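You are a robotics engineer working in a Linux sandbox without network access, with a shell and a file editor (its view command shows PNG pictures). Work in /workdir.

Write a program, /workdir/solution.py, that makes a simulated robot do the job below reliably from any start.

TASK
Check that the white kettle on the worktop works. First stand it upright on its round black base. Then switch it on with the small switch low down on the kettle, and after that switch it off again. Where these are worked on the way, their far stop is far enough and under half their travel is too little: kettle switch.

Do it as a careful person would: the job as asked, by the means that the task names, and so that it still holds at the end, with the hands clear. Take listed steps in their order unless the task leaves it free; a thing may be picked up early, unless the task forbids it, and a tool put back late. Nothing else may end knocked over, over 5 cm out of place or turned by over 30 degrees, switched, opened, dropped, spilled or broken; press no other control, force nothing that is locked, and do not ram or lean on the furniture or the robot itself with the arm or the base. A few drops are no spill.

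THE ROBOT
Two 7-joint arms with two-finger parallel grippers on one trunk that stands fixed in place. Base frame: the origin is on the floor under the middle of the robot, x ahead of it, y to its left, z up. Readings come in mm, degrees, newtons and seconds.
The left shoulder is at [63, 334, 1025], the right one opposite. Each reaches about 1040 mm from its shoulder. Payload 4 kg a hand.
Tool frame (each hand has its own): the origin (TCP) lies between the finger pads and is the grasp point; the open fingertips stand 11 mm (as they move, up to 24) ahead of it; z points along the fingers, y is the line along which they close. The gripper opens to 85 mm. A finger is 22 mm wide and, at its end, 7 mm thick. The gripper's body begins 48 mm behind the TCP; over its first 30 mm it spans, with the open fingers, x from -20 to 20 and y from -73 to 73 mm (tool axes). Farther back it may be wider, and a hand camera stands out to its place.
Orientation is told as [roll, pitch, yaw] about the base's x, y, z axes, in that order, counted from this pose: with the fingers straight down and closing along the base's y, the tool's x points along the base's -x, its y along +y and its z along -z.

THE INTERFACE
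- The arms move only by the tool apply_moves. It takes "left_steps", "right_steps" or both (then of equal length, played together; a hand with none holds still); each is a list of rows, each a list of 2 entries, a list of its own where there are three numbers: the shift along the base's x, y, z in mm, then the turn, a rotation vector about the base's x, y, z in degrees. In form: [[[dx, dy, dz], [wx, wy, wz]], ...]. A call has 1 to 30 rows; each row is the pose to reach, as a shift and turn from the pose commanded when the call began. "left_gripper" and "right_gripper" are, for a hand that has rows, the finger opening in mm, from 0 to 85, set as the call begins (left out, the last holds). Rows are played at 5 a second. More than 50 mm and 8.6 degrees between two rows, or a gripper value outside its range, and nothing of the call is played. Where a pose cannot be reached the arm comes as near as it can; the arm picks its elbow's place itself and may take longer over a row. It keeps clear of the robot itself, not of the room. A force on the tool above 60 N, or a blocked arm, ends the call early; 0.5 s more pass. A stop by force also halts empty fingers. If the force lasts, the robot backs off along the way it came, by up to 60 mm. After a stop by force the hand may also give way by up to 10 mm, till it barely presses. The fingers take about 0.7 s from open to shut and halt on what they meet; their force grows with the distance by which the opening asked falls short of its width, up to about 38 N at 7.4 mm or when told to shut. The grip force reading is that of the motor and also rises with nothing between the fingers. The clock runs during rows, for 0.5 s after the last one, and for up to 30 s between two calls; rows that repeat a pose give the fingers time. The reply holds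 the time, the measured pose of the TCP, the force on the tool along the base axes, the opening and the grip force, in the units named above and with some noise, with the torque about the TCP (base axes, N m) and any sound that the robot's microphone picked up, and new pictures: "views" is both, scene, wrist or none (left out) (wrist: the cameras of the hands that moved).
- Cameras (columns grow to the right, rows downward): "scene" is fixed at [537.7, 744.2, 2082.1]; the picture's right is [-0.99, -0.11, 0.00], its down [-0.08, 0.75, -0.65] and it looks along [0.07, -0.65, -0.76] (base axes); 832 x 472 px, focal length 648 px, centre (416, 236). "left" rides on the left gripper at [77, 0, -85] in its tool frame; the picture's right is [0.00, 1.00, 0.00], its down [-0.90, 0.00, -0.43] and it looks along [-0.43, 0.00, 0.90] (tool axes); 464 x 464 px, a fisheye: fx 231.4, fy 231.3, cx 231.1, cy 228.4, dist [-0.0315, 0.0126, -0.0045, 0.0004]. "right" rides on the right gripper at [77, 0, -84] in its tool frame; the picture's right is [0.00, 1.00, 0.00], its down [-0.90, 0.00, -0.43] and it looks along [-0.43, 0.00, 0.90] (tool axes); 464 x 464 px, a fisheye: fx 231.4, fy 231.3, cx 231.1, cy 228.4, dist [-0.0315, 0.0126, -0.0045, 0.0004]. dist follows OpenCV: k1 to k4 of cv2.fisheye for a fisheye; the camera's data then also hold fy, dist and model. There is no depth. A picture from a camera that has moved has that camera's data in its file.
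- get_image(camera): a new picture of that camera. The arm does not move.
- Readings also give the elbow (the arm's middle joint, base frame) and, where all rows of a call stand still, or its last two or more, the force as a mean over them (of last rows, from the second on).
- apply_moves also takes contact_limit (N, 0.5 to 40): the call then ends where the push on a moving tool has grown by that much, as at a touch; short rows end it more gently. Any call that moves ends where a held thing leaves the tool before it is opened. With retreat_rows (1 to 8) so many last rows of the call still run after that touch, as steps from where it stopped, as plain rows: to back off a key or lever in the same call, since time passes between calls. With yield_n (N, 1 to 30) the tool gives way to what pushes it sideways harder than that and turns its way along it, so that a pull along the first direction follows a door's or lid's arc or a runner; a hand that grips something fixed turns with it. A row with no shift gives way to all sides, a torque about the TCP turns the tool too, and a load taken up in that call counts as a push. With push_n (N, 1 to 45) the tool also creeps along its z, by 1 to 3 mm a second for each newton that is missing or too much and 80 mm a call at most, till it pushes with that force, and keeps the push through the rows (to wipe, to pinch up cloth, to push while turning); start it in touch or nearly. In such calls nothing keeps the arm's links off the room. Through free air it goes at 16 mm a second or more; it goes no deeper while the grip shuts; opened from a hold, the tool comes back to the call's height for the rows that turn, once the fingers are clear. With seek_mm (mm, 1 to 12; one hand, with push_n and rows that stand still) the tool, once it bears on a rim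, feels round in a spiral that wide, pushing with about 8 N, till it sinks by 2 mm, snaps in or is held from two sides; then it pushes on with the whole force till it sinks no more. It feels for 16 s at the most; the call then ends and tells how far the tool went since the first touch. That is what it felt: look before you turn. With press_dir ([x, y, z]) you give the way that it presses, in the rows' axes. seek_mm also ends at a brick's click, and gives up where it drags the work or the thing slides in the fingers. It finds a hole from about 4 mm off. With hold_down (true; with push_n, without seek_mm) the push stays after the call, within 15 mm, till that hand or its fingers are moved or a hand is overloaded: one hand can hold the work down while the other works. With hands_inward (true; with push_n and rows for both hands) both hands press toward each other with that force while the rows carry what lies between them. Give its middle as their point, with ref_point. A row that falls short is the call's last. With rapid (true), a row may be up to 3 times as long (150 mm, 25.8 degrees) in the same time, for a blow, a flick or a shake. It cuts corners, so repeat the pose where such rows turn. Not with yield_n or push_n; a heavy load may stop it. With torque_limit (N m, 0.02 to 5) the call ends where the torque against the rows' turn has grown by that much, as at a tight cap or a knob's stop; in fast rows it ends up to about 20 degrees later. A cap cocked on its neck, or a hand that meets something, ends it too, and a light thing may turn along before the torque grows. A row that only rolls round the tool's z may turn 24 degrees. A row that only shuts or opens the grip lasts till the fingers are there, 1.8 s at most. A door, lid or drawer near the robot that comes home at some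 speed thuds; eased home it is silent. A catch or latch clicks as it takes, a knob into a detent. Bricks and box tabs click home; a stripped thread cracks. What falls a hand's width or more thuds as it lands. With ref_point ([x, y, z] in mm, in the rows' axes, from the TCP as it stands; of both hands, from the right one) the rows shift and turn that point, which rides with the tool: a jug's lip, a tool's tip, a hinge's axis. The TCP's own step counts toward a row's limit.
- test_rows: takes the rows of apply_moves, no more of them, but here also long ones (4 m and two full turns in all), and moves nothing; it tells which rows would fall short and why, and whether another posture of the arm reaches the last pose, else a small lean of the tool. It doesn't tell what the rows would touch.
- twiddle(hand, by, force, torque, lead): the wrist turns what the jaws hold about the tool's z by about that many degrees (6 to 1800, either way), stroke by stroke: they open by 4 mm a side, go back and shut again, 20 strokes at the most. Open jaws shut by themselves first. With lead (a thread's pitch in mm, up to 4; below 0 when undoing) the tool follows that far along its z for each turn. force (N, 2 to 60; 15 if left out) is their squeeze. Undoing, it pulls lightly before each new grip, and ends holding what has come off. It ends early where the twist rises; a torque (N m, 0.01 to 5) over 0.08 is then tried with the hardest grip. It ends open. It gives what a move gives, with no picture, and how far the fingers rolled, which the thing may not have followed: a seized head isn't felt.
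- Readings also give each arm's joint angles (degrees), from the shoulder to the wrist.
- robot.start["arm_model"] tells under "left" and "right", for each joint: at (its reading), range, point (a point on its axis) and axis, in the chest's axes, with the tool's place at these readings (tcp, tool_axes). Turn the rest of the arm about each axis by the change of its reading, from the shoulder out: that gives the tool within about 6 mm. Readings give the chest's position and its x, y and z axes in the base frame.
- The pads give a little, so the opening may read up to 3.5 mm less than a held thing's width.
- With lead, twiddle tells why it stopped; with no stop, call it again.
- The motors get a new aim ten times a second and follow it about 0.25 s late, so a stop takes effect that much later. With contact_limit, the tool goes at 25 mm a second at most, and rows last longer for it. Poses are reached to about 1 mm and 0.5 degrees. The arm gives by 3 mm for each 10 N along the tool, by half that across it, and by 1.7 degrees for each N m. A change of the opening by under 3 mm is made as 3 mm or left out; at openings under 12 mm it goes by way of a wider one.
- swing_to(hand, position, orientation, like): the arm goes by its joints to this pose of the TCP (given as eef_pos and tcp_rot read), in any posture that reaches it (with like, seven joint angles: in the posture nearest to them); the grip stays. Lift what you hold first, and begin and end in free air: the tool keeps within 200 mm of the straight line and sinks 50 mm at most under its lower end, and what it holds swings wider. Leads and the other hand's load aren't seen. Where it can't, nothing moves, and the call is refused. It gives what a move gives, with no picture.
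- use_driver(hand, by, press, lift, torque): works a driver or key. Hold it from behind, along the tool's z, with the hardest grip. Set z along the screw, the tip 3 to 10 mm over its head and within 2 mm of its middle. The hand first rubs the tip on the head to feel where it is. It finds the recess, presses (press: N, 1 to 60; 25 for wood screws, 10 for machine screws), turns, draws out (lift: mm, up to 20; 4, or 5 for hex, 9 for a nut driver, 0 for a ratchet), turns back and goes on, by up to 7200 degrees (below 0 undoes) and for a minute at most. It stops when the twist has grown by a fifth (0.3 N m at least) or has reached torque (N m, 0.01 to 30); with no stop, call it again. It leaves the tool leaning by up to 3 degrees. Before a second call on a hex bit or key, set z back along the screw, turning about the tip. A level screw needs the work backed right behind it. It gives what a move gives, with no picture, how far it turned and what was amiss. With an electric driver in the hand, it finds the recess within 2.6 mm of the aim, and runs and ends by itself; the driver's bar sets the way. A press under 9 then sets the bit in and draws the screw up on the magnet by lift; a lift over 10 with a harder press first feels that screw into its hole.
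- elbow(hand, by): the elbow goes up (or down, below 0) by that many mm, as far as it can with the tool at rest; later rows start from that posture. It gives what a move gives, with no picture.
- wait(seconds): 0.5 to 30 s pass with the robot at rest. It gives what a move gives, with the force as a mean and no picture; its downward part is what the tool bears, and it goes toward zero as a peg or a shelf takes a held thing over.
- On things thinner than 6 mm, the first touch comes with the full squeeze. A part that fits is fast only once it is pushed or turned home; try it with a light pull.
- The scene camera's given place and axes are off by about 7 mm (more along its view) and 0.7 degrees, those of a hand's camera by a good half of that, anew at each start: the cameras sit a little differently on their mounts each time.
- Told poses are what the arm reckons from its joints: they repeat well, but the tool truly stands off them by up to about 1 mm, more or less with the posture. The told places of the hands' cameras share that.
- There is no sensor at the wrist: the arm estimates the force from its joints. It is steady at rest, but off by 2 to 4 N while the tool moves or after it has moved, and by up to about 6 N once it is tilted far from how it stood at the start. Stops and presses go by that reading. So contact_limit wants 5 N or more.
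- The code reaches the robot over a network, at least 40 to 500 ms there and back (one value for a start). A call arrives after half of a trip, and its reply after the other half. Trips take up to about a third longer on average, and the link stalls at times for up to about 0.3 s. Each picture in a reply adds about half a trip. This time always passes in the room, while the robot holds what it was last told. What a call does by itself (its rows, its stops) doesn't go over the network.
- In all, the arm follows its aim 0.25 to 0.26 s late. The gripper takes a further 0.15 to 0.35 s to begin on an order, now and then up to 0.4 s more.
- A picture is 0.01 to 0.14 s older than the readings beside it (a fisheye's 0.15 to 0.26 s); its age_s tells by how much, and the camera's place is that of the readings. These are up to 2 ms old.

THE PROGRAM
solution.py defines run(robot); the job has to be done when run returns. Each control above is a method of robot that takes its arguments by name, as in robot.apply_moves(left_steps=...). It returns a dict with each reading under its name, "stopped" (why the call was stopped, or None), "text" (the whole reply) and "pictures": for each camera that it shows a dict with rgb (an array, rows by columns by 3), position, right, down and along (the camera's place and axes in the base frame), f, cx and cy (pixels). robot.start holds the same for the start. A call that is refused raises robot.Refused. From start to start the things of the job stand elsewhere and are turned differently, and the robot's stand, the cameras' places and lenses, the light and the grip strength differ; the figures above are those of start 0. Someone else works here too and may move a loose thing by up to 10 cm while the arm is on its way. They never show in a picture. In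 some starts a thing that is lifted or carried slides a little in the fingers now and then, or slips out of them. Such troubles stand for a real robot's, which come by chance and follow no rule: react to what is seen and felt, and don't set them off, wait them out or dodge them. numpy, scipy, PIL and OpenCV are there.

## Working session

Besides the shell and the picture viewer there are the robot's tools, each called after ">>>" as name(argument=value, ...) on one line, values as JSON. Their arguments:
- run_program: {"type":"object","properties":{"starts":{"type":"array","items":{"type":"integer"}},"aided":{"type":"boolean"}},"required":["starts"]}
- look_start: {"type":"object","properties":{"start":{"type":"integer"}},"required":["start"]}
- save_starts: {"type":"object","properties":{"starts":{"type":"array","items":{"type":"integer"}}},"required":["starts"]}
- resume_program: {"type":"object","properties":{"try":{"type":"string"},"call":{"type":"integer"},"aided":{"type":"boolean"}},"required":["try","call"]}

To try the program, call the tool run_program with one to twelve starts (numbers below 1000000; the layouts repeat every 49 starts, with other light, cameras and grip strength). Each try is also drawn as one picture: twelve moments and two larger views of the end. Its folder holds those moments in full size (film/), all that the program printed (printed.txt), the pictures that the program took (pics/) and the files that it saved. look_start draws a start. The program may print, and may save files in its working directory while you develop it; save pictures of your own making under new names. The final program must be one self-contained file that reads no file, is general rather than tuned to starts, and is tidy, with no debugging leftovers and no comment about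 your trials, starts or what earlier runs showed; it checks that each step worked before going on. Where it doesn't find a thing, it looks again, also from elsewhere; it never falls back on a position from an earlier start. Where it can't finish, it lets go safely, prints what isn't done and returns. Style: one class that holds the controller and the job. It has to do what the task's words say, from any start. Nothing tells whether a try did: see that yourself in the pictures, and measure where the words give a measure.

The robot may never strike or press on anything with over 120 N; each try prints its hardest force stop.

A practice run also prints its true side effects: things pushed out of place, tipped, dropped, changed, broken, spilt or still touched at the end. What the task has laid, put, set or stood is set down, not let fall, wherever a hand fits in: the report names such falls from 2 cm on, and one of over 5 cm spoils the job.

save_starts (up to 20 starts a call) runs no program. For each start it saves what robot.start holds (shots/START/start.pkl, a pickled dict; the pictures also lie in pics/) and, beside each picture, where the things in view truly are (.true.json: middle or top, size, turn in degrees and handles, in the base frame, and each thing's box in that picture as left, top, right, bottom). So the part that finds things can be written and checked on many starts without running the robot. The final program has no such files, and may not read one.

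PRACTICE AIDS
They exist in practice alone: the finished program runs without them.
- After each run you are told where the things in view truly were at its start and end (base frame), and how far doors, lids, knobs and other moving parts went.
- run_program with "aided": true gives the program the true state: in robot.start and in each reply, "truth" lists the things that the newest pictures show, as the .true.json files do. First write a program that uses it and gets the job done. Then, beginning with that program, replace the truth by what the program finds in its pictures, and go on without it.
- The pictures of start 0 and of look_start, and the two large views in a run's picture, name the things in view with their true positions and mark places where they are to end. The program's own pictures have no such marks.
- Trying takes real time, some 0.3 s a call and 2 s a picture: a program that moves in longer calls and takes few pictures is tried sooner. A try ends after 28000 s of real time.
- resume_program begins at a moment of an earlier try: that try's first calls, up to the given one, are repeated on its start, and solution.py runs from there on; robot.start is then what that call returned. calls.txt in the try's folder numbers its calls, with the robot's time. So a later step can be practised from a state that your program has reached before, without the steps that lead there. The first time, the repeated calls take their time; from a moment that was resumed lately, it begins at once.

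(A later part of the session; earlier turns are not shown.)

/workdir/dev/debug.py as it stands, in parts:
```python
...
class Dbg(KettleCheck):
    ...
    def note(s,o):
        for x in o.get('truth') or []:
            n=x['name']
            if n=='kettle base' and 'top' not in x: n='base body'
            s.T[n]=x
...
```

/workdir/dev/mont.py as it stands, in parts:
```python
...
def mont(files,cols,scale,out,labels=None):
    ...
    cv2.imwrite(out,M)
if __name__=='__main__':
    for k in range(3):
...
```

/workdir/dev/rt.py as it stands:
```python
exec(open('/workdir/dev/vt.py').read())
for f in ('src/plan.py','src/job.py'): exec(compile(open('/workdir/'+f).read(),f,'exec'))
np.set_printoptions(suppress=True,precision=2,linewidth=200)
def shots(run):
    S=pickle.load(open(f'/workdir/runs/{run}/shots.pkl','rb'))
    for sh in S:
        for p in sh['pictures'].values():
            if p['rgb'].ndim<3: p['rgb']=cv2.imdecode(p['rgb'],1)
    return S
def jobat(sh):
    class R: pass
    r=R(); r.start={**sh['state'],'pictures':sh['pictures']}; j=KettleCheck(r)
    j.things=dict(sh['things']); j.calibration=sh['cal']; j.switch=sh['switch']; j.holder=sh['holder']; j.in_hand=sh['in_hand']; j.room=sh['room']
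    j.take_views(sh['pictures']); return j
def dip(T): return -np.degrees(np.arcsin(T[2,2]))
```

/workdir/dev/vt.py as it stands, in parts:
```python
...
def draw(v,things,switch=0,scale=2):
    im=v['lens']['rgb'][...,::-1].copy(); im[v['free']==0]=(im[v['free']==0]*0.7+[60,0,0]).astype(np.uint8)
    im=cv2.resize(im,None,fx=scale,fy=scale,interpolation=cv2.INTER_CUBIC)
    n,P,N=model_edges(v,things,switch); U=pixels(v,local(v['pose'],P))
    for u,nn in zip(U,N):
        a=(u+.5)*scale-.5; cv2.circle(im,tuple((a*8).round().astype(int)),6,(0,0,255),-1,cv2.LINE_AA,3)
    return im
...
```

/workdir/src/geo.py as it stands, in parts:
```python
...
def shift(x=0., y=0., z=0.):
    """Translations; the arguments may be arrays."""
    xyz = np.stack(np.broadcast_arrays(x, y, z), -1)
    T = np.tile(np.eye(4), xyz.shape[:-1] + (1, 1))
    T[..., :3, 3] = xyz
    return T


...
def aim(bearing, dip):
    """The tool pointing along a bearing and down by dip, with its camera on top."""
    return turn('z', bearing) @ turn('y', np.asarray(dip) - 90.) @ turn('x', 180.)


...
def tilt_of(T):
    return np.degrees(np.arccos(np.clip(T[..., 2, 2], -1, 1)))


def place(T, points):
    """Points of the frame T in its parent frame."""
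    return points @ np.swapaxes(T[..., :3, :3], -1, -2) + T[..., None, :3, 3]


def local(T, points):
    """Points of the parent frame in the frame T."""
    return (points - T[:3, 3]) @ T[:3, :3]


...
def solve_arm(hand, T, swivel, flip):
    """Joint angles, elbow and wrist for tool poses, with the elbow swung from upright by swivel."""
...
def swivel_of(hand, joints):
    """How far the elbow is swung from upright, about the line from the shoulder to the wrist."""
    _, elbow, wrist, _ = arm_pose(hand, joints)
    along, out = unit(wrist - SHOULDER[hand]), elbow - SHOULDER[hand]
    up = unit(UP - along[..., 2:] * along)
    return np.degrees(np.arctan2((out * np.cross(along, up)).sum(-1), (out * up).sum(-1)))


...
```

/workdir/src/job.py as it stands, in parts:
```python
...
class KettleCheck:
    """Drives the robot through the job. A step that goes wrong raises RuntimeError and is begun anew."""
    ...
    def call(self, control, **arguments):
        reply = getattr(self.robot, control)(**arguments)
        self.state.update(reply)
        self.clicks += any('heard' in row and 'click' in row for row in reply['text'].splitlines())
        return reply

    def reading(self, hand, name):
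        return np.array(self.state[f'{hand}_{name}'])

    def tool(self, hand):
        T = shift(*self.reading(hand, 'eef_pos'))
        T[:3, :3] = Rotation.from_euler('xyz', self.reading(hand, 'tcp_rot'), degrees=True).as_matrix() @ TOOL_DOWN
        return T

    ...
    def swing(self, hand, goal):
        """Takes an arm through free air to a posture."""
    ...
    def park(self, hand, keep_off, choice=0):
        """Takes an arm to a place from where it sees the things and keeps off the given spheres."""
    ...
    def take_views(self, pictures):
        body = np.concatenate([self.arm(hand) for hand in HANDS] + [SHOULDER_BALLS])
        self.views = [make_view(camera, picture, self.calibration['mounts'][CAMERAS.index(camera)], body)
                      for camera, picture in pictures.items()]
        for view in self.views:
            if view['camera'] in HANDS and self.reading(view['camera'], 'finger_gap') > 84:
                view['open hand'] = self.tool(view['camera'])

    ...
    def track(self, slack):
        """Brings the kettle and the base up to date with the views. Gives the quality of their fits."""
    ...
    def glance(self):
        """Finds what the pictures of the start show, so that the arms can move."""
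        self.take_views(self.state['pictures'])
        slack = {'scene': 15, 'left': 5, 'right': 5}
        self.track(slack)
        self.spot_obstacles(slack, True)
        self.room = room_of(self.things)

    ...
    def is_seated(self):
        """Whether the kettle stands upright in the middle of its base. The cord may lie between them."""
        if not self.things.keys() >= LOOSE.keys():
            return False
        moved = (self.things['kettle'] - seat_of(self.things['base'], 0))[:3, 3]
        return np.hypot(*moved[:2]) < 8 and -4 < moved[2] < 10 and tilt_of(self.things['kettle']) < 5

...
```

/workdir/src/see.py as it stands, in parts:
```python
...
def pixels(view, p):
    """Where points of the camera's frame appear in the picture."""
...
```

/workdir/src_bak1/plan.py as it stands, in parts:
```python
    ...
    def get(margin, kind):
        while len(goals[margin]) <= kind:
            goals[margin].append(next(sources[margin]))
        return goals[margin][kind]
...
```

```bash
cd /workdir && grep -v spot runs/022_start2/log.txt | cut -c1-260 | grep -B14 -A8 SETBACK; grep PLAN runs/022_start43/log.txt | cut -c1-200
```

```text
 105.1 LOOK7 k q0.88 [ 7.595e+02 -2.000e-01  9.103e+02] y172 t0.3 err[0.8 0.1 0.3 0.3] ; b q0.84 [788.4 311.7 909.7] y0 t0.1 err[ 0.4 -0.3 -0.3  0. ] tt0 0.1s
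 105.1 PLAN left carry to 172 n14 True [ -7.  32. -81. 104. -52. -76.  72.] [-40, -40, -40, -40, -40, -40, -40, -40, -40, -40, -40, -40, -40, -40]
 113.7   swing l 0 [ 671   88 1262] F [1.6, -1.6, 0.2] g 50.4 q [  1  31 -67  86 -76 -77  43] s-36   
 116.1   swing l 0 [ 627   18 1290] F [1.4, -0.8, -2.2] g 50.4 q [ -4  31 -74 103 -52 -72  70] s-36  ('like', array([ -7,  32, -81, 104, -52, -76,  72])) 
 117.4   elbow l 0 [ 627   18 1290] F [1.4, 0.1, -0.9] g 50.4 q [ -5  33 -77 103 -51 -75  72] s-40   
 117.4 LOOK8 k q0.90 [7.605e+02 3.000e-01 9.101e+02] y172 t0.3 err[1.8 0.6 0.1 0.3] ; b q0.72 [789.3 311.4 910. ] y-0 t0.0 err[ 1.3 -0.6  0.   0. ] tt0 0.1s
 129.7   apply l 9 [ 628   19 1062] F [1.9, -1.8, -0.1] g 50.4 q [  9  56 -58 119 -29 -99  48] s-45   
 129.7 LOOK9 k q0.87 [7.596e+02 5.000e-01 9.107e+02] y172 t0.2 err[0.9 0.8 0.7 0.2] ; b q0.78 [789.2 312.3 910. ] y0 t0.1 err[ 1.2  0.3 -0.   0. ] tt0 0.1s
 134.5   apply l 3 [ 673   13 1064] F [1.3, 0.1, -1.8] g 50.4 q [  7  57 -57 112 -26 -92  51] s-45   
 136.5   apply l 3 [ 672   12 1064] F [1.3, -0.4, -1.7] g 23.2 q [  7  57 -57 112 -26 -92  51] s-45   
 141.3   elbow l 0 [ 672   12 1064] F [2.6, 0.5, 1.0] g 23.2 q [ 78  52  55 115 -30 -46 -23] s41   
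 142.9   apply l 3 [ 672   12 1097] F [2.1, -0.6, -15.5] g 22.8 q [ 79  47  58 113 -28 -39 -18] s39 t-3  
 142.9 LOOK10 k q0.69 [754.2   9.2 916.8] y174 t3.7 err[-0.7 -0.6 -1.2 -0. ] ; b q0.69 [784.  309.2 912.5] y0 t0.3 err[-4.  -2.8  2.5  0. ] tt5 2.7s
 149.6   apply l 3 [ 695   43 1078] F [1.3, -0.7, -14.5] g 22.8 q [ 73  47  55 113 -24 -40 -20] s38 t2  stops so far: 1 | stopped in row 3 (left hand): the arm was blocked; the commanded pose is now the measured one
 149.6 SETBACK RuntimeError: the kettle did not get where it was sent
 151.3   apply l 21 [ 695   43 1073] F [1.5, -1.0, -11.8] g 22.8 q [ 73  49  55 114 -25 -43 -22] s38   stops so far: 1 | stopped in row 4 (left hand): the force on the tool changed by as much as was asked; the commanded p
 153.4   apply l 3 [ 695   42 1075] F [1.4, -2.0, 0.8] g 50.0 q [ 73  48  55 113 -25 -41 -21] s38   stops so far: 1
 164.6   apply l 11 [ 650   47 1289] F [2.2, -0.5, -1.8] g 50.0 q [ 98  29  84 104 -31 -11   2] s38   stops so far: 1
 168.6   swing l 0 [ 625  218 1206] F [2.0, -0.7, -1.5] g 50.0 q [ 35   6  33  89 -20  42  16] s5   stops so far: 1
 171.4   swing l 0 [ 470  290 1290] F [1.5, -0.5, -0.6] g 50.0 q [ -5  -7   1  79 -15  77  24] s-0   stops so far: 1
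 173.3   apply l 3 [ 470  290 1290] F [1.4, -0.4, -0.6] g 84.8 q [ -4  -7   1  79 -15  77  24] s-0   stops so far: 1
 174.9   swing r 0 [ 470 -290 1290] F [-1.1, -1.0, -0.6] g 85.2 q [-18   1  12  81 -50  92  82] s-0  ('like', array([-29,   1,   0,  81, -50,  92,  81])) stops so far: 1
 174.9 LOOK11 k q0.86 [778.4  27.5 909.5] y175 t0.4 err[ 1.5  0.2 -0.5 -0. ] ; b q0.84 [789.1 312.  909.1] y0 t0.2 err[ 1.1 -0.  -0.9  0. ] tt0 0.2s
  63.0 PLAN left turn 110 lean 10 [-23.  27.  -0.  31. -12.  96.  -8.] []
 105.9 PLAN left carry to 137 n16 True [-104.   61.  -99.   83.  -21.   59.   77.] [-80, -80, -80, -80, -80, -80, -80, -80, -80, -80, -80, -80, -80, -80, -80, -80]
 190.5 PLAN left turn 40 lean 0 [ -28.   39.  -75.   34. -144.  -86.   30.] []
 229.1 PLAN left turn -30 lean 0 [ -17.   23.  -56.   55. -140.  -71.  -26.] []
 259.8 PLAN left turn 30 lean 0 [ -11.   36.  -48.   23. -152.  -95.   22.] []
 291.5 PLAN left switch dip 46 [-23.  31.   0.  45. -52.  79.  94.] []
 333.9 PLAN left switch dip 46 [-23.  31.   0.  45. -52.  79.  94.] []
 366.9 PLAN left switch dip 46 [-23.  31.   0.  45. -52.  79.  94.] []
 399.7 PLAN left switch dip 46 [-23.  31.   0.  45. -52.  79.  95.] []
 433.2 PLAN left switch dip 46 [-23.  31.   0.  45. -52.  79.  94.] []
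```

```bash
cd /workdir && cut -c1-190 runs/022_start43/log.txt | grep -v -E "apply|swing|elbow" | sed -n '1,200p' | cut -c1-170 | head -90; head -30 runs/022_start2/calls.txt; grep -c MOVED runs/0[12]*/log.txt | grep -v ':0'
```

```text
   0.0 LOOK0 k q0.70 [591.3 449.4 909.9] y29 t1.3 err[ -7.6 -26.6  -0.1  -0.1] tt0 1.5s
   0.0    spot toaster [580. 140.] -45.0 true (array([586., 148.]), np.float64(-41.0))
   0.0    spot mug [740. 665.] -90.0 true 
  15.4 LOOK1 k q0.77 [597.5 468.1 911.9] y28 t1.5 err[-1.4 -7.8  1.9 -1.2] ; b q0.49 [847.8 202.8 910. ] y0 t0.0 err[ -5.2 -24.2   0.    0. ] tt0 1.6s
  15.4    spot toaster [580. 140.] -40.0 true (array([586., 148.]), np.float64(-41.0))
  15.4    spot mug [730. 645.] 120.0 true 
  21.6 LOOK2 k q0.77 [593.6 461.1 912.5] y28 t1.2 err[ -5.3 -14.9   2.5  -0.6] ; b q0.50 [847.8 202.8 910. ] y0 t0.0 err[ -5.2 -24.2   0.    0. ] tt0 1.5s
  21.6    spot toaster [585. 140.] -40.0 true (array([586., 148.]), np.float64(-41.0))
  21.6    spot mug [745. 645.] 120.0 true 
  45.0 LOOK3 k q0.76 [596.7 465.8 911.2] y28 t1.6 err[ -2.2 -10.2   1.2  -1.2] ; b q0.48 [847.9 211.9 910. ] y0 t0.0 err[ -5.1 -15.1   0.    0. ] tt0 1.8s
  45.0    spot toaster [580. 140.] -40.0 true (array([586., 148.]), np.float64(-41.0))
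  45.0    spot mug [715. 640.] 90.0 true 
  63.0 LOOK4 k q0.75 [597.3 464.3 909.4] y28 t1.4 err[ -1.6 -11.6  -0.6  -1.2] ; b q0.52 [853.4 221.1 911.9] y-0 t0.8 err[ 0.4 -5.9  1.9  0. ] tt0 1.4s
  63.0    spot toaster [580. 140.] -40.0 true (array([586., 148.]), np.float64(-41.0))
  63.0    spot mug [730. 635.] 120.0 true 
  63.0 PLAN left turn 110 lean 10 [-23.  27.  -0.  31. -12.  96.  -8.] []
  71.1 LOOK5 k q0.87 [596.7 469.4 908.8] y29 t0.9 err[-2.2 -6.6 -1.2 -0.3] ; b q0.69 [850.  220.2 914.8] y-0 t0.6 err[-3.  -6.8  4.8  0. ] tt0 1.6s
  80.7 LOOK6 k q0.81 [597.  472.4 909.9] y29 t0.4 err[-1.9 -3.6 -0.1 -0.3] ; b q0.73 [850.8 223.3 914.9] y-0 t1.5 err[-2.2 -3.7  4.9  0. ] tt0 0.2s
 105.9 LOOK7 k q0.85 [592.  468.2 909.8] y137 t0.6 err[ 0.4 -3.7 -0.2  0.2] ; b q0.65 [852.2 223.4 914. ] y-0 t1.0 err[-0.8 -3.6  4.   0. ] tt0 1.3s
 105.9 PLAN left carry to 137 n16 True [-104.   61.  -99.   83.  -21.   59.   77.] [-80, -80, -80, -80, -80, -80, -80, -80, -80, -80, -80, -80, -80, -80, -80, -80]
 124.5 LOOK8 k q0.83 [591.8 468.3 908.8] y138 t0.6 err[ 0.1 -3.6 -1.2  0.5] ; b q0.66 [853.  224.4 912.1] y-0 t0.6 err[ 0.  -2.6  2.1  0. ] tt0 0.4s
 135.4 LOOK9 k q0.84 [591.1 470.4 909.9] y137 t0.3 err[-0.5 -1.5 -0.1  0.2] ; b q0.61 [851.8 225.6 911.5] y-0 t0.5 err[-1.2 -1.4  1.5  0. ] tt0 1.2s
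 143.7 LOOK10 k q0.78 [587.5 472.4 941.1] y138 t2.4 err[-3.5  1.1 -1.9 -0.2] ; b q0.61 [852.5 224.6 911.5] y-0 t0.5 err[-0.5 -2.4  1.5  0. ] tt2 1.4s
 151.4 LOOK11 k q0.83 [678.5 387.4 946.6] y137 t0.3 err[-0.1 -0.4 -0.4  0.1] ; b q0.62 [853.  225.3 911. ] y-0 t0.5 err[ 0.  -1.7  1.   0. ] tt1 1.4s
 160.9 LOOK12 k q0.84 [762.7 308.3 945.6] y137 t1.5 err[-1.   0.5 -0.4  0.4] ; b q0.30 [853.  225.3 910. ] y0 t0.0 err[ 0.  -1.7  0.   0. ] tt2 1.4s
 170.0 LOOK13 k q0.87 [850.8 224.4 946.7] y137 t0.6 err[ 0.1 -0.4 -0.3  0.2] ; b q0.53 [847.1 215.2 910.2] y0 t0.3 err[ -5.9 -11.8   0.2   0. ] tt1 1.5s
 172.7 LOOK14 k q0.85 [847.7 215.7 943.6] y137 t0.1 err[ 2.  -0.2 -0.4  0.4] ; b q0.53 [847.2 215.2 910.3] y0 t0.1 err[ -5.8 -11.8   0.3   0. ] tt0 1.3s
 190.5 LOOK15 k q0.89 [849.3 219.7 928.2] y137 t2.1 err[ 1.7  1.8 -1.8 -0.2] ; b q0.57 [846.2 214.4 910.4] y0 t0.3 err[ -6.8 -12.6   0.4   0. ] tt3 1.4s
 190.5 PLAN left turn 40 lean 0 [ -28.   39.  -75.   34. -144.  -86.   30.] []
 200.4 LOOK16 k q0.90 [849.2 217.9 929.8] y137 t2.1 err[ 1.5  0.  -0.2 -0.3] ; b q0.44 [846.2 214.4 910. ] y0 t0.0 err[ -6.8 -12.6   0.    0. ] tt3 1.2s
 208.8 LOOK17 k q0.90 [849.7 220.5 930.1] y137 t2.2 err[ 2.1  2.6  0.1 -0.3] ; b q0.36 [846.2 214.4 910. ] y0 t0.0 err[ -6.8 -12.6   0.    0. ] tt3 1.3s
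 229.1 LOOK18 k q0.93 [851.7 220.3 929.6] y177 t2.1 err[ 3.7  1.9  0.6 -0. ] ; b q0.47 [846.2 214.4 910. ] y0 t0.0 err[ -6.8 -12.6   0.    0. ] tt3 1.3s
 229.1 PLAN left turn -30 lean 0 [ -17.   23.  -56.   55. -140.  -71.  -26.] []
 232.5 LOOK19 k q0.93 [851.6 220.2 929.6] y177 t2.1 err[ 3.6  1.8  0.6 -0.1] ; b q0.47 [846.2 214.4 910. ] y0 t0.0 err[ -6.8 -12.6   0.    0. ] tt3 1.3s
 241.3 LOOK20 k q0.91 [850.4 221.6 930.6] y177 t2.3 err[ 2.4  3.2  1.6 -0. ] ; b q0.43 [846.2 214.4 910. ] y0 t0.0 err[ -6.8 -12.6   0.    0. ] tt3 1.3s
 259.8 LOOK21 k q0.93 [847.8 220.9 929.3] y147 t2.3 err[3.8 1.8 0.3 0.1] ; b q0.71 [850.1 222.7 911.6] y-0 t0.2 err[-2.9 -4.3  1.6  0. ] tt3 0.9s
 259.8 PLAN left turn 30 lean 0 [ -11.   36.  -48.   23. -152.  -95.   22.] []
 264.4 LOOK22 k q0.93 [847.7 221.  930.1] y147 t2.2 err[3.7 1.9 1.1 0.1] ; b q0.44 [850.1 222.7 910. ] y0 t0.0 err[-2.9 -4.3  0.   0. ] tt3 1.0s
 272.6 LOOK23 k q0.94 [847.6 221.7 929.8] y147 t2.3 err[3.6 2.6 0.8 0.1] ; b q0.71 [850.3 223.7 912. ] y-0 t0.2 err[-2.7 -3.3  2.   0. ] tt3 0.1s
 291.5 LOOK24 k q0.94 [849.4 219.7 929.7] y177 t2.3 err[ 3.4  2.3  0.7 -0.2] ; b q0.54 [844.9 213.9 911.6] y0 t0.3 err[ -8.1 -13.1   1.6   0. ] tt3 0.9s
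 291.5 PLAN left switch dip 46 [-23.  31.   0.  45. -52.  79.  94.] []
 304.4 LOOK25 k q0.94 [848.1 220.6 928.9] y177 t2.3 err[ 2.2  3.3 -0.1 -0.1] ; b q0.62 [843.4 214.6 910.4] y0 t0.2 err[ -9.6 -12.4   0.4   0. ] tt3 1.0s
 318.9 LOOK26 k q0.90 [848.5 221.4 929.1] y177 t2.4 err[ 2.6  4.   0.1 -0.2] ; b q0.42 [843.4 214.6 910. ] y0 t0.0 err[ -9.6 -12.4   0.    0. ] tt3 1.2s
 318.9 SWITCH glow -0.00 [0.52, 0.28, 0.3] true 0.0
 333.9 LOOK27 k q0.93 [848.7 220.2 929.3] y177 t2.4 err[ 2.8  2.9  0.3 -0.1] ; b q0.60 [843.8 214.2 910.4] y0 t0.2 err[ -9.2 -12.8   0.4   0. ] tt3 1.2s
 333.9 PLAN left switch dip 46 [-23.  31.   0.  45. -52.  79.  94.] []
 337.1 LOOK28 k q0.94 [848.6 220.7 929. ] y177 t2.3 err[ 2.7  3.3 -0.  -0.1] ; b q0.63 [843.8 214.7 910.3] y0 t0.2 err[ -9.2 -12.3   0.3   0. ] tt3 1.2s
 351.7 LOOK29 k q0.90 [848.7 221.4 929. ] y177 t2.4 err[ 2.8  4.  -0.  -0.2] ; b q0.20 [843.8 214.7 910. ] y0 t0.0 err[ -9.2 -12.3   0.    0. ] tt3 1.4s
 351.7 SWITCH glow -0.00 [0.58, 0.3, 0.28] true 0.0
 366.9 LOOK30 k q0.94 [848.8 220.5 929. ] y177 t2.4 err[ 2.8  3.1  0.  -0.2] ; b q0.60 [843.9 214.6 910.4] y0 t0.2 err[ -9.1 -12.4   0.4   0. ] tt3 1.2s
 366.9 PLAN left switch dip 46 [-23.  31.   0.  45. -52.  79.  94.] []
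 370.1 LOOK31 k q0.94 [849.2 220.5 928.7] y177 t2.4 err[ 3.3  3.1 -0.3 -0.1] ; b q0.60 [844.5 214.5 910.3] y0 t0.2 err[ -8.5 -12.5   0.3   0. ] tt3 1.1s
 384.6 LOOK32 k q0.90 [848.7 221.5 928.7] y177 t2.4 err[ 2.8  4.1 -0.3 -0.2] ; b q0.44 [844.5 214.5 910. ] y0 t0.0 err[ -8.5 -12.5   0.    0. ] tt3 1.2s
 384.6 SWITCH glow -0.00 [0.52, 0.25, 0.18] true 0.0
 399.7 LOOK33 k q0.93 [848.7 220.6 928.8] y177 t2.4 err[ 2.8  3.3 -0.2 -0.1] ; b q0.61 [844.  214.7 910.4] y0 t0.2 err[ -9.  -12.3   0.4   0. ] tt3 1.4s
 399.7 PLAN left switch dip 46 [-23.  31.   0.  45. -52.  79.  95.] []
 403.1 LOOK34 k q0.94 [848.6 220.6 928.8] y177 t2.3 err[ 2.6  3.2 -0.2 -0.1] ; b q0.63 [843.9 214.6 910.3] y0 t0.1 err[ -9.1 -12.4   0.3   0. ] tt3 1.3s
 418.0 LOOK35 k q0.91 [848.6 221.5 928.5] y177 t2.4 err[ 2.7  4.1 -0.5 -0.2] ; b q0.42 [843.9 214.6 910. ] y0 t0.0 err[ -9.1 -12.4   0.    0. ] tt3 1.4s
 418.0 SWITCH glow -0.01 [0.49, 0.26, 0.25] true 0.0
 433.2 LOOK36 k q0.93 [849.  220.5 928.6] y177 t2.4 err[ 3.   3.2 -0.4 -0.2] ; b q0.62 [844.3 214.7 910.6] y0 t0.2 err[ -8.7 -12.3   0.6   0. ] tt3 1.2s
 433.2 PLAN left switch dip 46 [-23.  31.   0.  45. -52.  79.  94.] []
 436.4 LOOK37 k q0.94 [848.9 220.7 928.5] y177 t2.4 err[ 2.9  3.3 -0.5 -0.1] ; b q0.60 [844.2 214.9 910.4] y0 t0.2 err[ -8.8 -12.1   0.4   0. ] tt3 1.2s
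 451.0 LOOK38 k q0.90 [848.6 221.5 927.9] y177 t2.4 err[ 2.6  4.1 -1.1 -0.2] ; b q0.41 [844.2 214.9 910. ] y0 t0.0 err[ -8.8 -12.1   0.    0. ] tt3 1.3s
 451.0 SWITCH glow -0.00 [0.56, 0.29, 0.22] true 0.0
 462.8 LOOK39 k q0.89 [848.5 221.1 927.6] y177 t2.5 err[ 3.5  3.7 -1.4 -0. ] ; b q0.76 [850.  225.2 911.6] y-0 t0.5 err[-3.  -1.8  1.6  0. ] tt3 0.4s
 462.8 SWITCH glow 1.01 [0.17, 0.31, 0.63] true 14.0
 473.7 LOOK40 k q0.90 [848.4 221.5 926. ] y177 t2.4 err[ 2.4  4.1 -3.  -0.1] ; b q0.30 [850.  225.2 910. ] y0 t0.0 err[-3.  -1.8  0.   0. ] tt3 1.0s
 473.7 SWITCH glow -0.01 [0.64, 0.36, 0.28] true 0.0
 488.5 LOOK41 k q0.94 [848.8 220.8 927.3] y177 t2.3 err[ 2.8  3.4 -1.7 -0.1] ; b q0.61 [844.5 215.9 910.9] y-0 t0.3 err[ -8.5 -11.1   0.9   0. ] tt3 0.9s
1 8.1 s swing_to
2 12.2 s swing_to
3 12.6 s get_image
4 13.2 s get_image
5 13.8 s get_image
6 22.8 s swing_to
7 23.1 s get_image
8 23.8 s get_image
9 24.4 s get_image
10 32.8 s apply_moves
11 33.2 s get_image
12 33.8 s get_image
13 34.4 s get_image
14 37.7 s apply_moves
15 39.6 s apply_moves
16 45.3 s apply_moves
17 47.4 s apply_moves
18 57.0 s apply_moves
19 57.4 s get_image
20 58.0 s get_image
21 58.6 s get_image
22 65.3 s swing_to
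23 69.9 s swing_to
24 72.4 s swing_to
25 72.8 s get_image
26 73.4 s get_image
27 74.0 s get_image
28 82.2 s apply_moves
29 82.6 s get_image
30 83.2 s get_image
runs/017_start8/log.txt:30
runs/017_start9/log.txt:23
```

View /workdir/runs/022_start18/film.png

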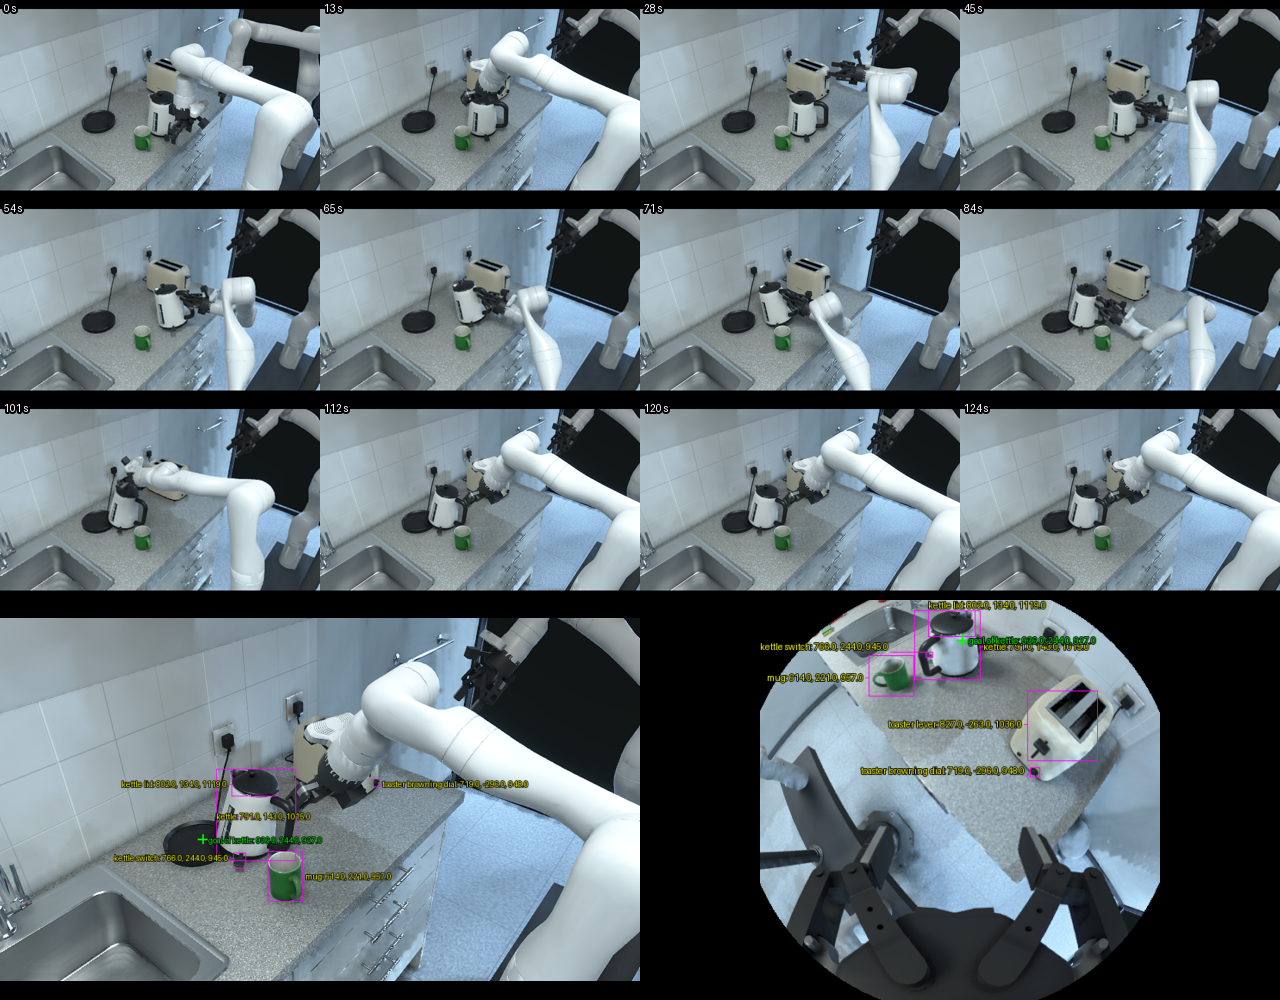

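```bash
cd /workdir && cat > dev/t5.py <<'E'
exec(open('/workdir/dev/rt.py').read())
S=shots(sys.argv[1]); name=sys.argv[2]; ims=[];lab=[]
for i in map(int,sys.argv[3:]):
    j=jobat(S[i])
    if j.holder: j.things['kettle']=j.tool(j.holder)@j.in_hand
    q=j.track({'scene':5,'left':5,'right':5}); print(i,q,j.things[name][:3,3],j.calibration['mounts'][0])
    for v in j.views:
        P=j.things[name][:3,3]+[0,0,10 if name=='base' else 100]; u=pixels(v,local(v['pose'],P)); h=170*v['lens']['f']/np.linalg.norm(P-v['pose'][:3,3])
        sc=int(np.ceil(200/h)); im=draw(v,j.things,j.switch,sc); s=200/h/sc
        M=np.array([[s,0,200-s*sc*u[0]],[0,s,200-s*sc*u[1]]]); ims.append(cv2.warpAffine(im,M,(400,400))); lab.append(f"{i} {v['camera']}")
mont(ims,3,1,'/workdir/out/a.png',lab)
E
python3 dev/t5.py 022_start43 base 1 13 27
```

```text
1 {'kettle': np.float64(0.7798415692183223), 'base': np.float64(0.4789025940870876)} [852.31 216.22 910.  ] [ 0.07 -1.96 16.52 -0.01  0.25 -0.3   0.01]
13 {'kettle': np.float64(0.8696331403642424), 'base': np.float64(0.5333503820957282)} [847.07 215.26 910.25] [ 7.64  3.64  9.72 -0.66  0.84 -0.76 -0.06]
27 {'kettle': np.float64(0.9359702027874228), 'base': np.float64(0.6063085592017984)} [843.83 214.17 910.4 ] [ 6.92  3.84 10.09 -0.7   0.87 -0.82 -0.13]
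```

View /workdir/out/a.png

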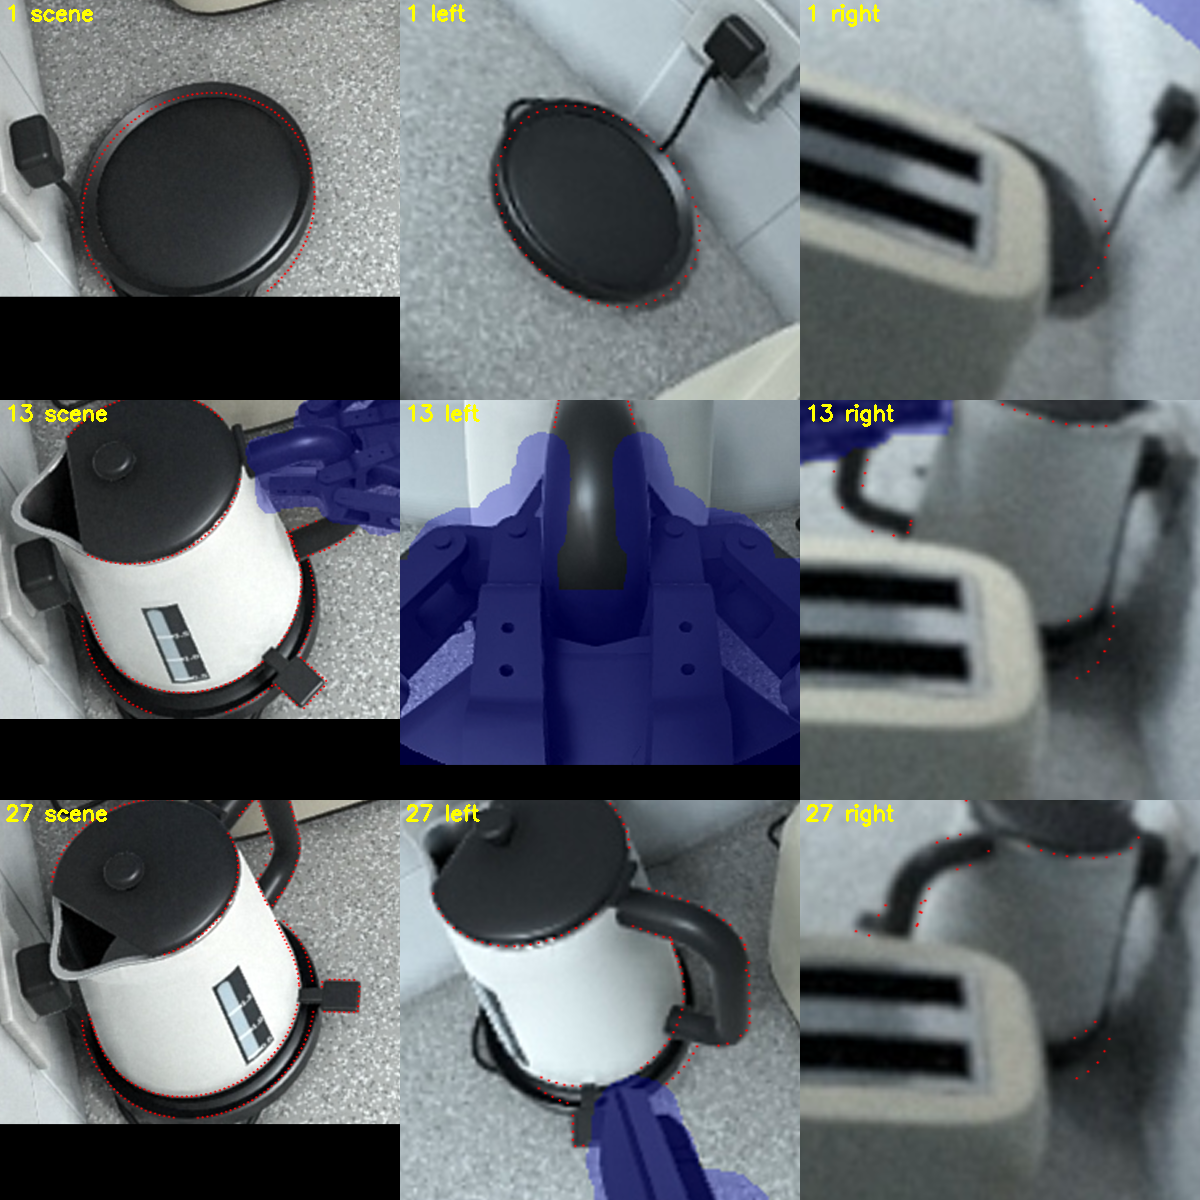

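```bash
cd /workdir && cat > dev/exp11.py <<'E'
def run(robot):
    j=KettleCheck(robot); j.glance(); h='left'; f=open('log.txt','w')
    j.park('right',np.zeros((0,4)))
    rng=np.random.default_rng(0)
    for T,fl in ((shift(672,60,1300)@aim(-8,0),-1),(shift(850,200,1300)@aim(10,0),-1)):
        j.swing(h,solve_arm(h,T,-45,fl)[0])
        for k in range(45):
            q=j.reading(h,'joint angles'); s=swivel_of(h,q); z=j.reading(h,'elbow')[2]
            by=rng.uniform(2,30)*(1 if abs(s)>rng.uniform(30,60) else -1)
            t=j.state['time']; o=j.call('elbow',hand=h,by=by); q2=j.reading(h,'joint angles')
            print(f"s{s:6.1f} by{by:6.1f} got{j.reading(h,'elbow')[2]-z:6.1f} ds{swivel_of(h,q2)-s:6.1f} dq{np.linalg.norm(q2-q):6.1f} max{abs(q2-q).max():5.1f} t{o['time']-t:.1f}",[l for l in o['text'].split('\n') if not l.startswith(('left_','right_','time','chest'))],file=f)
E
cat src/geo.py src/see.py src/plan.py src/job.py dev/exp11.py > solution.py
```

```text
(no output)
```

>>> run_program(starts=[2], aided=true)

```text
start 2: the program ran to its end; ended at 146 s after 94 calls; force stops 0; side effects: none; picture: runs/023_start2/film.png
truly, at the start (base frame, mm): kettle middle [782.0, 24.0, 1008.0], turned 44.0 degrees; kettle base top [788.0, 312.0, 927.0], turned -169.0 degrees; kettle switch middle [866.0, -30.0, 932.0], turned to -0.0 degrees (shut 0.0, open 14.0); mug middle [588.0, 258.0, 957.0], turned 165.0 degrees; kettle lid middle [761.0, 5.0, 1109.0], turned to -0.0 degrees (shut 0.0, open 82.0)
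truly, at the end (base frame, mm): kettle middle [782.0, 24.0, 1008.0], turned 44.0 degrees; kettle base top [788.0, 312.0, 927.0], turned -169.0 degrees; kettle switch middle [866.0, -30.0, 932.0], turned to -0.0 degrees (shut 0.0, open 14.0); kettle lid middle [761.0, 5.0, 1109.0], turned to -0.0 degrees (shut 0.0, open 82.0); kettle base plug middle [1085.0, 53.0, 1080.0], turned -85.0 degrees; kettle base cord middle [983.0, 174.0, 944.0]; kettle base middle [788.0, 312.0, 921.0], turned -79.0 degrees; toaster browning dial middle [726.0, -251.0, 948.0], turned to 100.0 degrees (shut 0.0, open 250.0); mug middle [588.0, 258.0, 957.0], turned 165.0 degrees; toaster lever middle [833.0, -211.0, 1036.0], slid to -0.0 (shut 0.0, open 76.0)
truly, parts that move: kettle switch turns from 0 (shut) to 14 (open) degrees: -0 at the start, -0 to -0 on the way, -0 at the end; kettle lid turns from 0 (shut) to 82 (open) degrees: -0 at the start, -0 to -0 on the way, -0 at the end; toaster browning dial turns from 0 (shut) to 250 (open) degrees: 100 at the start, 100 to 100 on the way, 100 at the end; toaster lever slides from 0 (shut) to 76 (open) mm: -0 at the start, -0 to -0 on the way, -0 at the end
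```

```bash
cd /workdir && head -1 runs/023_start2/log.txt; cut -c1-62 runs/023_start2/log.txt
```

```text
s -40.7 by  19.8 got  15.1 ds   6.6 dq  10.2 max  6.7 t1.4 []
s -40.7 by  19.8 got  15.1 ds   6.6 dq  10.2 max  6.7 t1.4 []
s -34.1 by   3.1 got   0.0 ds  -0.0 dq   0.1 max  0.1 t1.2 []
s -34.2 by -24.8 got -23.0 ds  -9.5 dq  14.4 max  9.2 t1.5 []
s -43.6 by -19.0 got -22.2 ds  -7.6 dq  10.7 max  6.2 t1.4 []
s -51.2 by -17.2 got -10.8 ds  -3.5 dq   4.8 max  2.7 t1.3 []
s -54.7 by  24.8 got  20.8 ds   7.0 dq   9.6 max  5.4 t1.3 []
s -47.8 by  26.0 got  27.0 ds  10.0 dq  14.6 max  9.0 t1.5 []
s -37.7 by  22.4 got  19.0 ds   9.2 dq  15.2 max 10.3 t1.6 []
s -28.5 by -26.2 got -25.8 ds -11.9 dq  19.1 max 12.9 t1.6 []
s -40.4 by -10.4 got  -8.2 ds  -3.4 dq   4.9 max  3.0 t1.2 []
s -43.8 by   2.8 got   0.0 ds   0.0 dq   0.1 max  0.1 t1.2 []
s -43.8 by -20.8 got -20.9 ds  -7.0 dq  10.0 max  5.8 t1.4 []
s -50.8 by  19.2 got  18.0 ds   6.2 dq   8.8 max  5.1 t1.4 []
s -44.6 by -29.9 got -30.0 ds -10.2 dq  14.4 max  8.2 t1.5 []
s -54.8 by  21.2 got  21.0 ds   7.1 dq   9.9 max  5.6 t1.3 []
s -47.7 by  21.3 got  19.2 ds   6.6 dq   9.5 max  5.7 t1.4 []
s -41.1 by  -5.8 got  -8.3 ds  -2.8 dq   4.2 max  2.6 t1.3 []
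s -44.0 by  16.7 got  17.2 ds   6.5 dq   9.7 max  6.1 t1.4 []
s -37.4 by -15.6 got -17.2 ds  -6.4 dq   9.6 max  6.0 t1.4 []
s -43.8 by  28.2 got  24.0 ds   9.6 dq  14.6 max  9.3 t1.5 []
s -34.2 by -18.0 got -14.8 ds  -6.2 dq   9.6 max  6.2 t1.4 []
s -40.4 by  18.6 got  15.0 ds   6.1 dq   9.5 max  6.2 t1.4 []
s -34.3 by -13.0 got -15.0 ds  -6.1 dq   9.5 max  6.2 t1.4 []
s -40.4 by  -8.4 got  -7.0 ds  -2.9 dq   4.2 max  2.6 t1.3 []
s -43.3 by  -4.4 got   0.0 ds   0.0 dq   0.0 max  0.0 t1.2 []
s -43.3 by  24.0 got  21.8 ds   9.2 dq  13.9 max  8.9 t1.5 []
s -34.2 by  26.5 got  25.1 ds  13.8 dq  25.6 max 18.4 t1.8 []
s -20.4 by -11.4 got  -6.0 ds  -4.1 dq   8.5 max  6.3 t1.4 []
s -24.5 by -14.6 got -12.0 ds  -6.1 dq  11.3 max  8.1 t1.4 []
s -30.7 by  -8.5 got  -6.0 ds  -3.2 dq   5.4 max  3.7 t1.3 []
s -33.9 by -13.3 got -14.8 ds  -6.4 dq  10.0 max  6.5 t1.4 []
s -40.3 by  -4.5 got   0.0 ds   0.0 dq   0.1 max  0.1 t1.2 []
s -40.2 by -10.4 got -10.3 ds  -3.7 dq   5.4 max  3.4 t1.3 []
s -44.0 by  -7.6 got  -9.9 ds  -3.5 dq   5.0 max  3.0 t1.3 []
s -47.5 by  12.2 got   9.1 ds   3.4 dq   4.8 max  2.9 t1.3 []
s -44.1 by -19.6 got -20.3 ds  -7.0 dq   9.9 max  5.7 t1.4 []
s -51.1 by -14.3 got  -9.9 ds  -3.2 dq   4.5 max  2.5 t1.3 []
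s -54.3 by  16.0 got   8.0 ds   2.5 dq   3.5 max  1.9 t1.3 []
s -51.8 by -19.4 got -21.0 ds  -6.4 dq   8.8 max  4.8 t1.3 []
s -58.3 by  28.6 got  21.9 ds   6.6 dq   9.0 max  4.9 t1.4 []
s -51.7 by  23.2 got  22.1 ds   7.6 dq  10.8 max  6.2 t1.4 []
s -44.1 by -16.8 got -19.1 ds  -6.5 dq   9.3 max  5.4 t1.3 []
s -50.6 by -13.6 got -12.8 ds  -4.1 dq   5.8 max  3.2 t1.3 []
s -54.8 by -21.9 got -25.1 ds  -7.4 dq  10.2 max  5.3 t1.4 []
s -62.2 by   5.2 got   0.0 ds   0.0 dq   0.1 max  0.1 t1.2 []
s -41.3 by -28.0 got -24.9 ds -10.2 dq  15.1 max 10.8 t1.5 []
s -51.6 by  -2.4 got  -0.2 ds   0.1 dq   0.2 max  0.1 t1.2 []
s -51.5 by -29.5 got -30.9 ds -11.0 dq  15.4 max 10.5 t1.5 []
s -62.5 by   6.2 got   7.9 ds   2.7 dq   3.7 max  2.5 t1.3 []
s -59.8 by  26.9 got  30.3 ds  11.2 dq  15.9 max 11.0 t1.5 []
s -48.6 by  15.4 got  17.0 ds   6.9 dq  10.3 max  7.4 t1.4 []
s -41.6 by -24.5 got -24.3 ds  -9.9 dq  14.6 max 10.4 t1.6 []
s -51.5 by   9.5 got   7.2 ds   2.9 dq   4.1 max  2.9 t1.3 []
s -48.6 by -14.4 got -17.1 ds  -6.6 dq   9.4 max  6.6 t1.4 []
s -55.2 by   3.1 got   0.0 ds   0.1 dq   0.1 max  0.1 t1.2 []
s -55.1 by  19.2 got  18.1 ds   6.9 dq   9.9 max  6.9 t1.4 []
s -48.2 by  22.1 got  22.2 ds   9.4 dq  14.2 max 10.3 t1.6 []
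s -38.8 by -23.2 got -20.2 ds  -8.9 dq  13.4 max  9.7 t1.5 []
s -47.7 by  28.0 got  21.0 ds   9.5 dq  14.3 max 10.4 t1.6 []
s -38.2 by  25.6 got  22.1 ds  11.9 dq  19.7 max 14.9 t1.7 []
s -26.3 by -11.6 got  -7.2 ds  -4.5 dq   7.6 max  5.8 t1.4 []
s -30.7 by -29.0 got -26.7 ds -13.0 dq  20.6 max 15.3 t1.6 []
s -43.8 by   9.2 got   4.7 ds   2.1 dq   3.2 max  2.3 t1.4 []
s -41.6 by  26.9 got  24.2 ds  12.5 dq  20.0 max 15.0 t1.6 []
s -29.2 by  -5.5 got  -3.1 ds  -2.2 dq   3.7 max  2.8 t1.3 []
s -31.3 by -18.4 got -20.1 ds  -9.7 dq  15.5 max 11.6 t1.6 []
s -41.1 by -24.7 got -24.0 ds  -9.8 dq  14.5 max 10.4 t1.6 []
s -50.9 by  10.1 got   7.1 ds   2.5 dq   3.6 max  2.6 t1.2 []
s -48.4 by -24.9 got -28.1 ds -10.5 dq  14.9 max 10.3 t1.6 []
s -58.9 by  28.9 got  26.9 ds  10.2 dq  14.5 max 10.0 t1.5 []
s -48.7 by  17.5 got  17.3 ds   6.9 dq  10.3 max  7.4 t1.4 []
s -41.7 by  25.8 got  25.1 ds  12.9 dq  20.8 max 15.6 t1.7 []
s -28.8 by -13.4 got -10.0 ds  -5.6 dq   9.2 max  7.0 t1.4 []
s -34.4 by  -3.2 got   0.0 ds   0.0 dq   0.0 max  0.0 t1.2 []
s -34.4 by -13.6 got -13.3 ds  -6.1 dq   9.7 max  7.2 t1.5 []
s -40.5 by  -2.3 got   0.0 ds   0.1 dq   0.1 max  0.1 t1.2 []
s -40.5 by  -4.2 got   0.0 ds   0.0 dq   0.0 max  0.0 t1.2 []
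s -40.5 by  -9.7 got  -8.0 ds  -3.8 dq   5.7 max  4.1 t1.3 []
s -44.2 by  28.4 got  25.2 ds  11.9 dq  18.7 max 13.8 t1.6 []
s -32.3 by  26.2 got  24.1 ds  17.7 dq  31.9 max 24.7 t2.0 []
s -14.7 by -12.7 got  -8.2 ds  -7.2 dq  13.8 max 10.7 t1.6 []
s -21.8 by -15.7 got -14.1 ds  -9.4 dq  16.5 max 12.7 t1.5 []
s -31.3 by -23.7 got -20.7 ds -10.0 dq  15.9 max 11.8 t1.6 []
s -41.3 by  -9.6 got  -6.1 ds  -3.0 dq   4.6 max  3.4 t1.3 []
s -44.3 by -26.7 got -27.2 ds -10.6 dq  15.3 max 10.8 t1.5 []
s -54.9 by -11.6 got -11.8 ds  -4.1 dq   5.8 max  3.9 t1.3 []
s -59.0 by  10.8 got   8.0 ds   2.9 dq   4.0 max  2.7 t1.3 []
s -56.1 by  26.6 got  27.9 ds  10.7 dq  15.5 max 10.8 t1.5 []
s -45.4 by -20.7 got -14.0 ds  -5.7 dq   8.3 max  5.9 t1.5 []
s -51.1 by -27.9 got -31.8 ds -11.4 dq  16.0 max 10.9 t1.5 []
```

```bash
cd /workdir && cat > dev/replay.py <<'E'
exec(open('/workdir/dev/rt.py').read())
def replay(run,verbose=False):
    S=shots(run); j=None; E=[]
    for i,sh in enumerate(S):
        n=jobat(sh)
        if j:
            n.calibration=j.calibration
            n.things.pop('base',None)
            if 'base' in j.things: n.things['base']=j.things['base']
            n.take_views(sh['pictures'])
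        j=n
        if j.holder: j.things['kettle']=j.tool(j.holder)@j.in_hand
        t=time.time(); q=j.track({'scene':15 if i==0 else 10 if i==1 else 5,'left':5,'right':5}); T=sh['truth']
        if 'base' in j.things:
            B=j.things['base']; tb=np.array(T['base body']['centre'] if 'base body' in T else T['kettle base']['top'])
            e=place(B,np.array([[0,0,14.]]))[0,:2]-tb[:2]
            E.append(f"{np.hypot(*e):.0f}/{q.get('base',0)*100:.0f}")
            if verbose: print(i,{k:round(float(v),2) for k,v in q.items()},B[:3,3],'t%.1f'%tilt_of(B),e,j.is_seated(),'%.1fs'%(time.time()-t))
        else: E.append('-')
    print(run,' '.join(E),flush=True)
if __name__=='__main__':
    for r in sys.argv[1:]: replay(r,len(sys.argv)==2)
E
R="019_start8 019_start9 020_start6 022_start1 022_start2 022_start5 022_start18 022_start37 022_start39 022_start43"; echo $R > /tmp/R; python3 dev/replay.py $R
```

```text
019_start8 2/77 2/82 2/80 1/81 2/80 1/78 1/77 1/77 1/69 1/82 1/83 1/86 1/41 1/81 1/43 1/80
019_start9 4/72 1/78 2/76 1/79 1/78 1/75 1/63 1/84 1/84 2/80 1/71 1/48 1/80 1/46 1/62
020_start6 2/84 1/86 2/86 1/85 2/86 1/87 1/86 1/83 1/75 2/91 2/90 0/87 1/86 1/91 1/85 1/91
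022_start1 1/81 1/86 1/81 1/77 1/85 1/82 1/87 2/86 1/82 1/74 2/83 2/85 2/86 2/83 2/86 1/91 1/92 1/89 2/86
022_start2 4/70 1/85 1/79 1/87 1/83 2/75 1/75 1/84 1/72 1/78 5/69 1/84 2/66 1/78 1/66 2/55 2/82 2/87 2/85 1/86 1/91 1/88 1/92 1/88
022_start5 4/78 4/86 3/84 3/84 4/84 2/81 2/84 2/85 1/83 1/72 2/85 2/83 1/81 2/85 3/82 2/81 2/82 2/84 2/46 2/87 2/45 1/85
022_start18 3/84 3/88 2/86 2/86 3/85 2/87 2/87 2/84 2/84 2/84 2/84 2/84
022_start37 3/78 1/85 1/84 0/84 1/83 1/85 0/84 1/85 1/78 1/83 1/85 1/66 0/85 0/83 0/85 2/51 1/86 2/53 1/86
022_start39 1/80 2/84 1/83 1/79 1/82 1/82 1/85 1/86 1/83 1/82 1/80 0/81 2/81 2/76 2/85 3/86 2/87 1/79 2/42 0/90 1/43 1/80
022_start43 - 25/48 25/50 16/47 6/51 8/69 5/73 4/65 3/66 2/62 3/62 2/61 2/31 13/53 13/55 14/55 14/43 14/36 14/46 14/47 14/42 3/69 3/43 2/70 13/54 13/62 13/43 13/61 13/63 13/38 13/60 12/60 12/44 12/61 13/62 13/42 12/62 12/61 12/40 1/76 1/42 11/62
```

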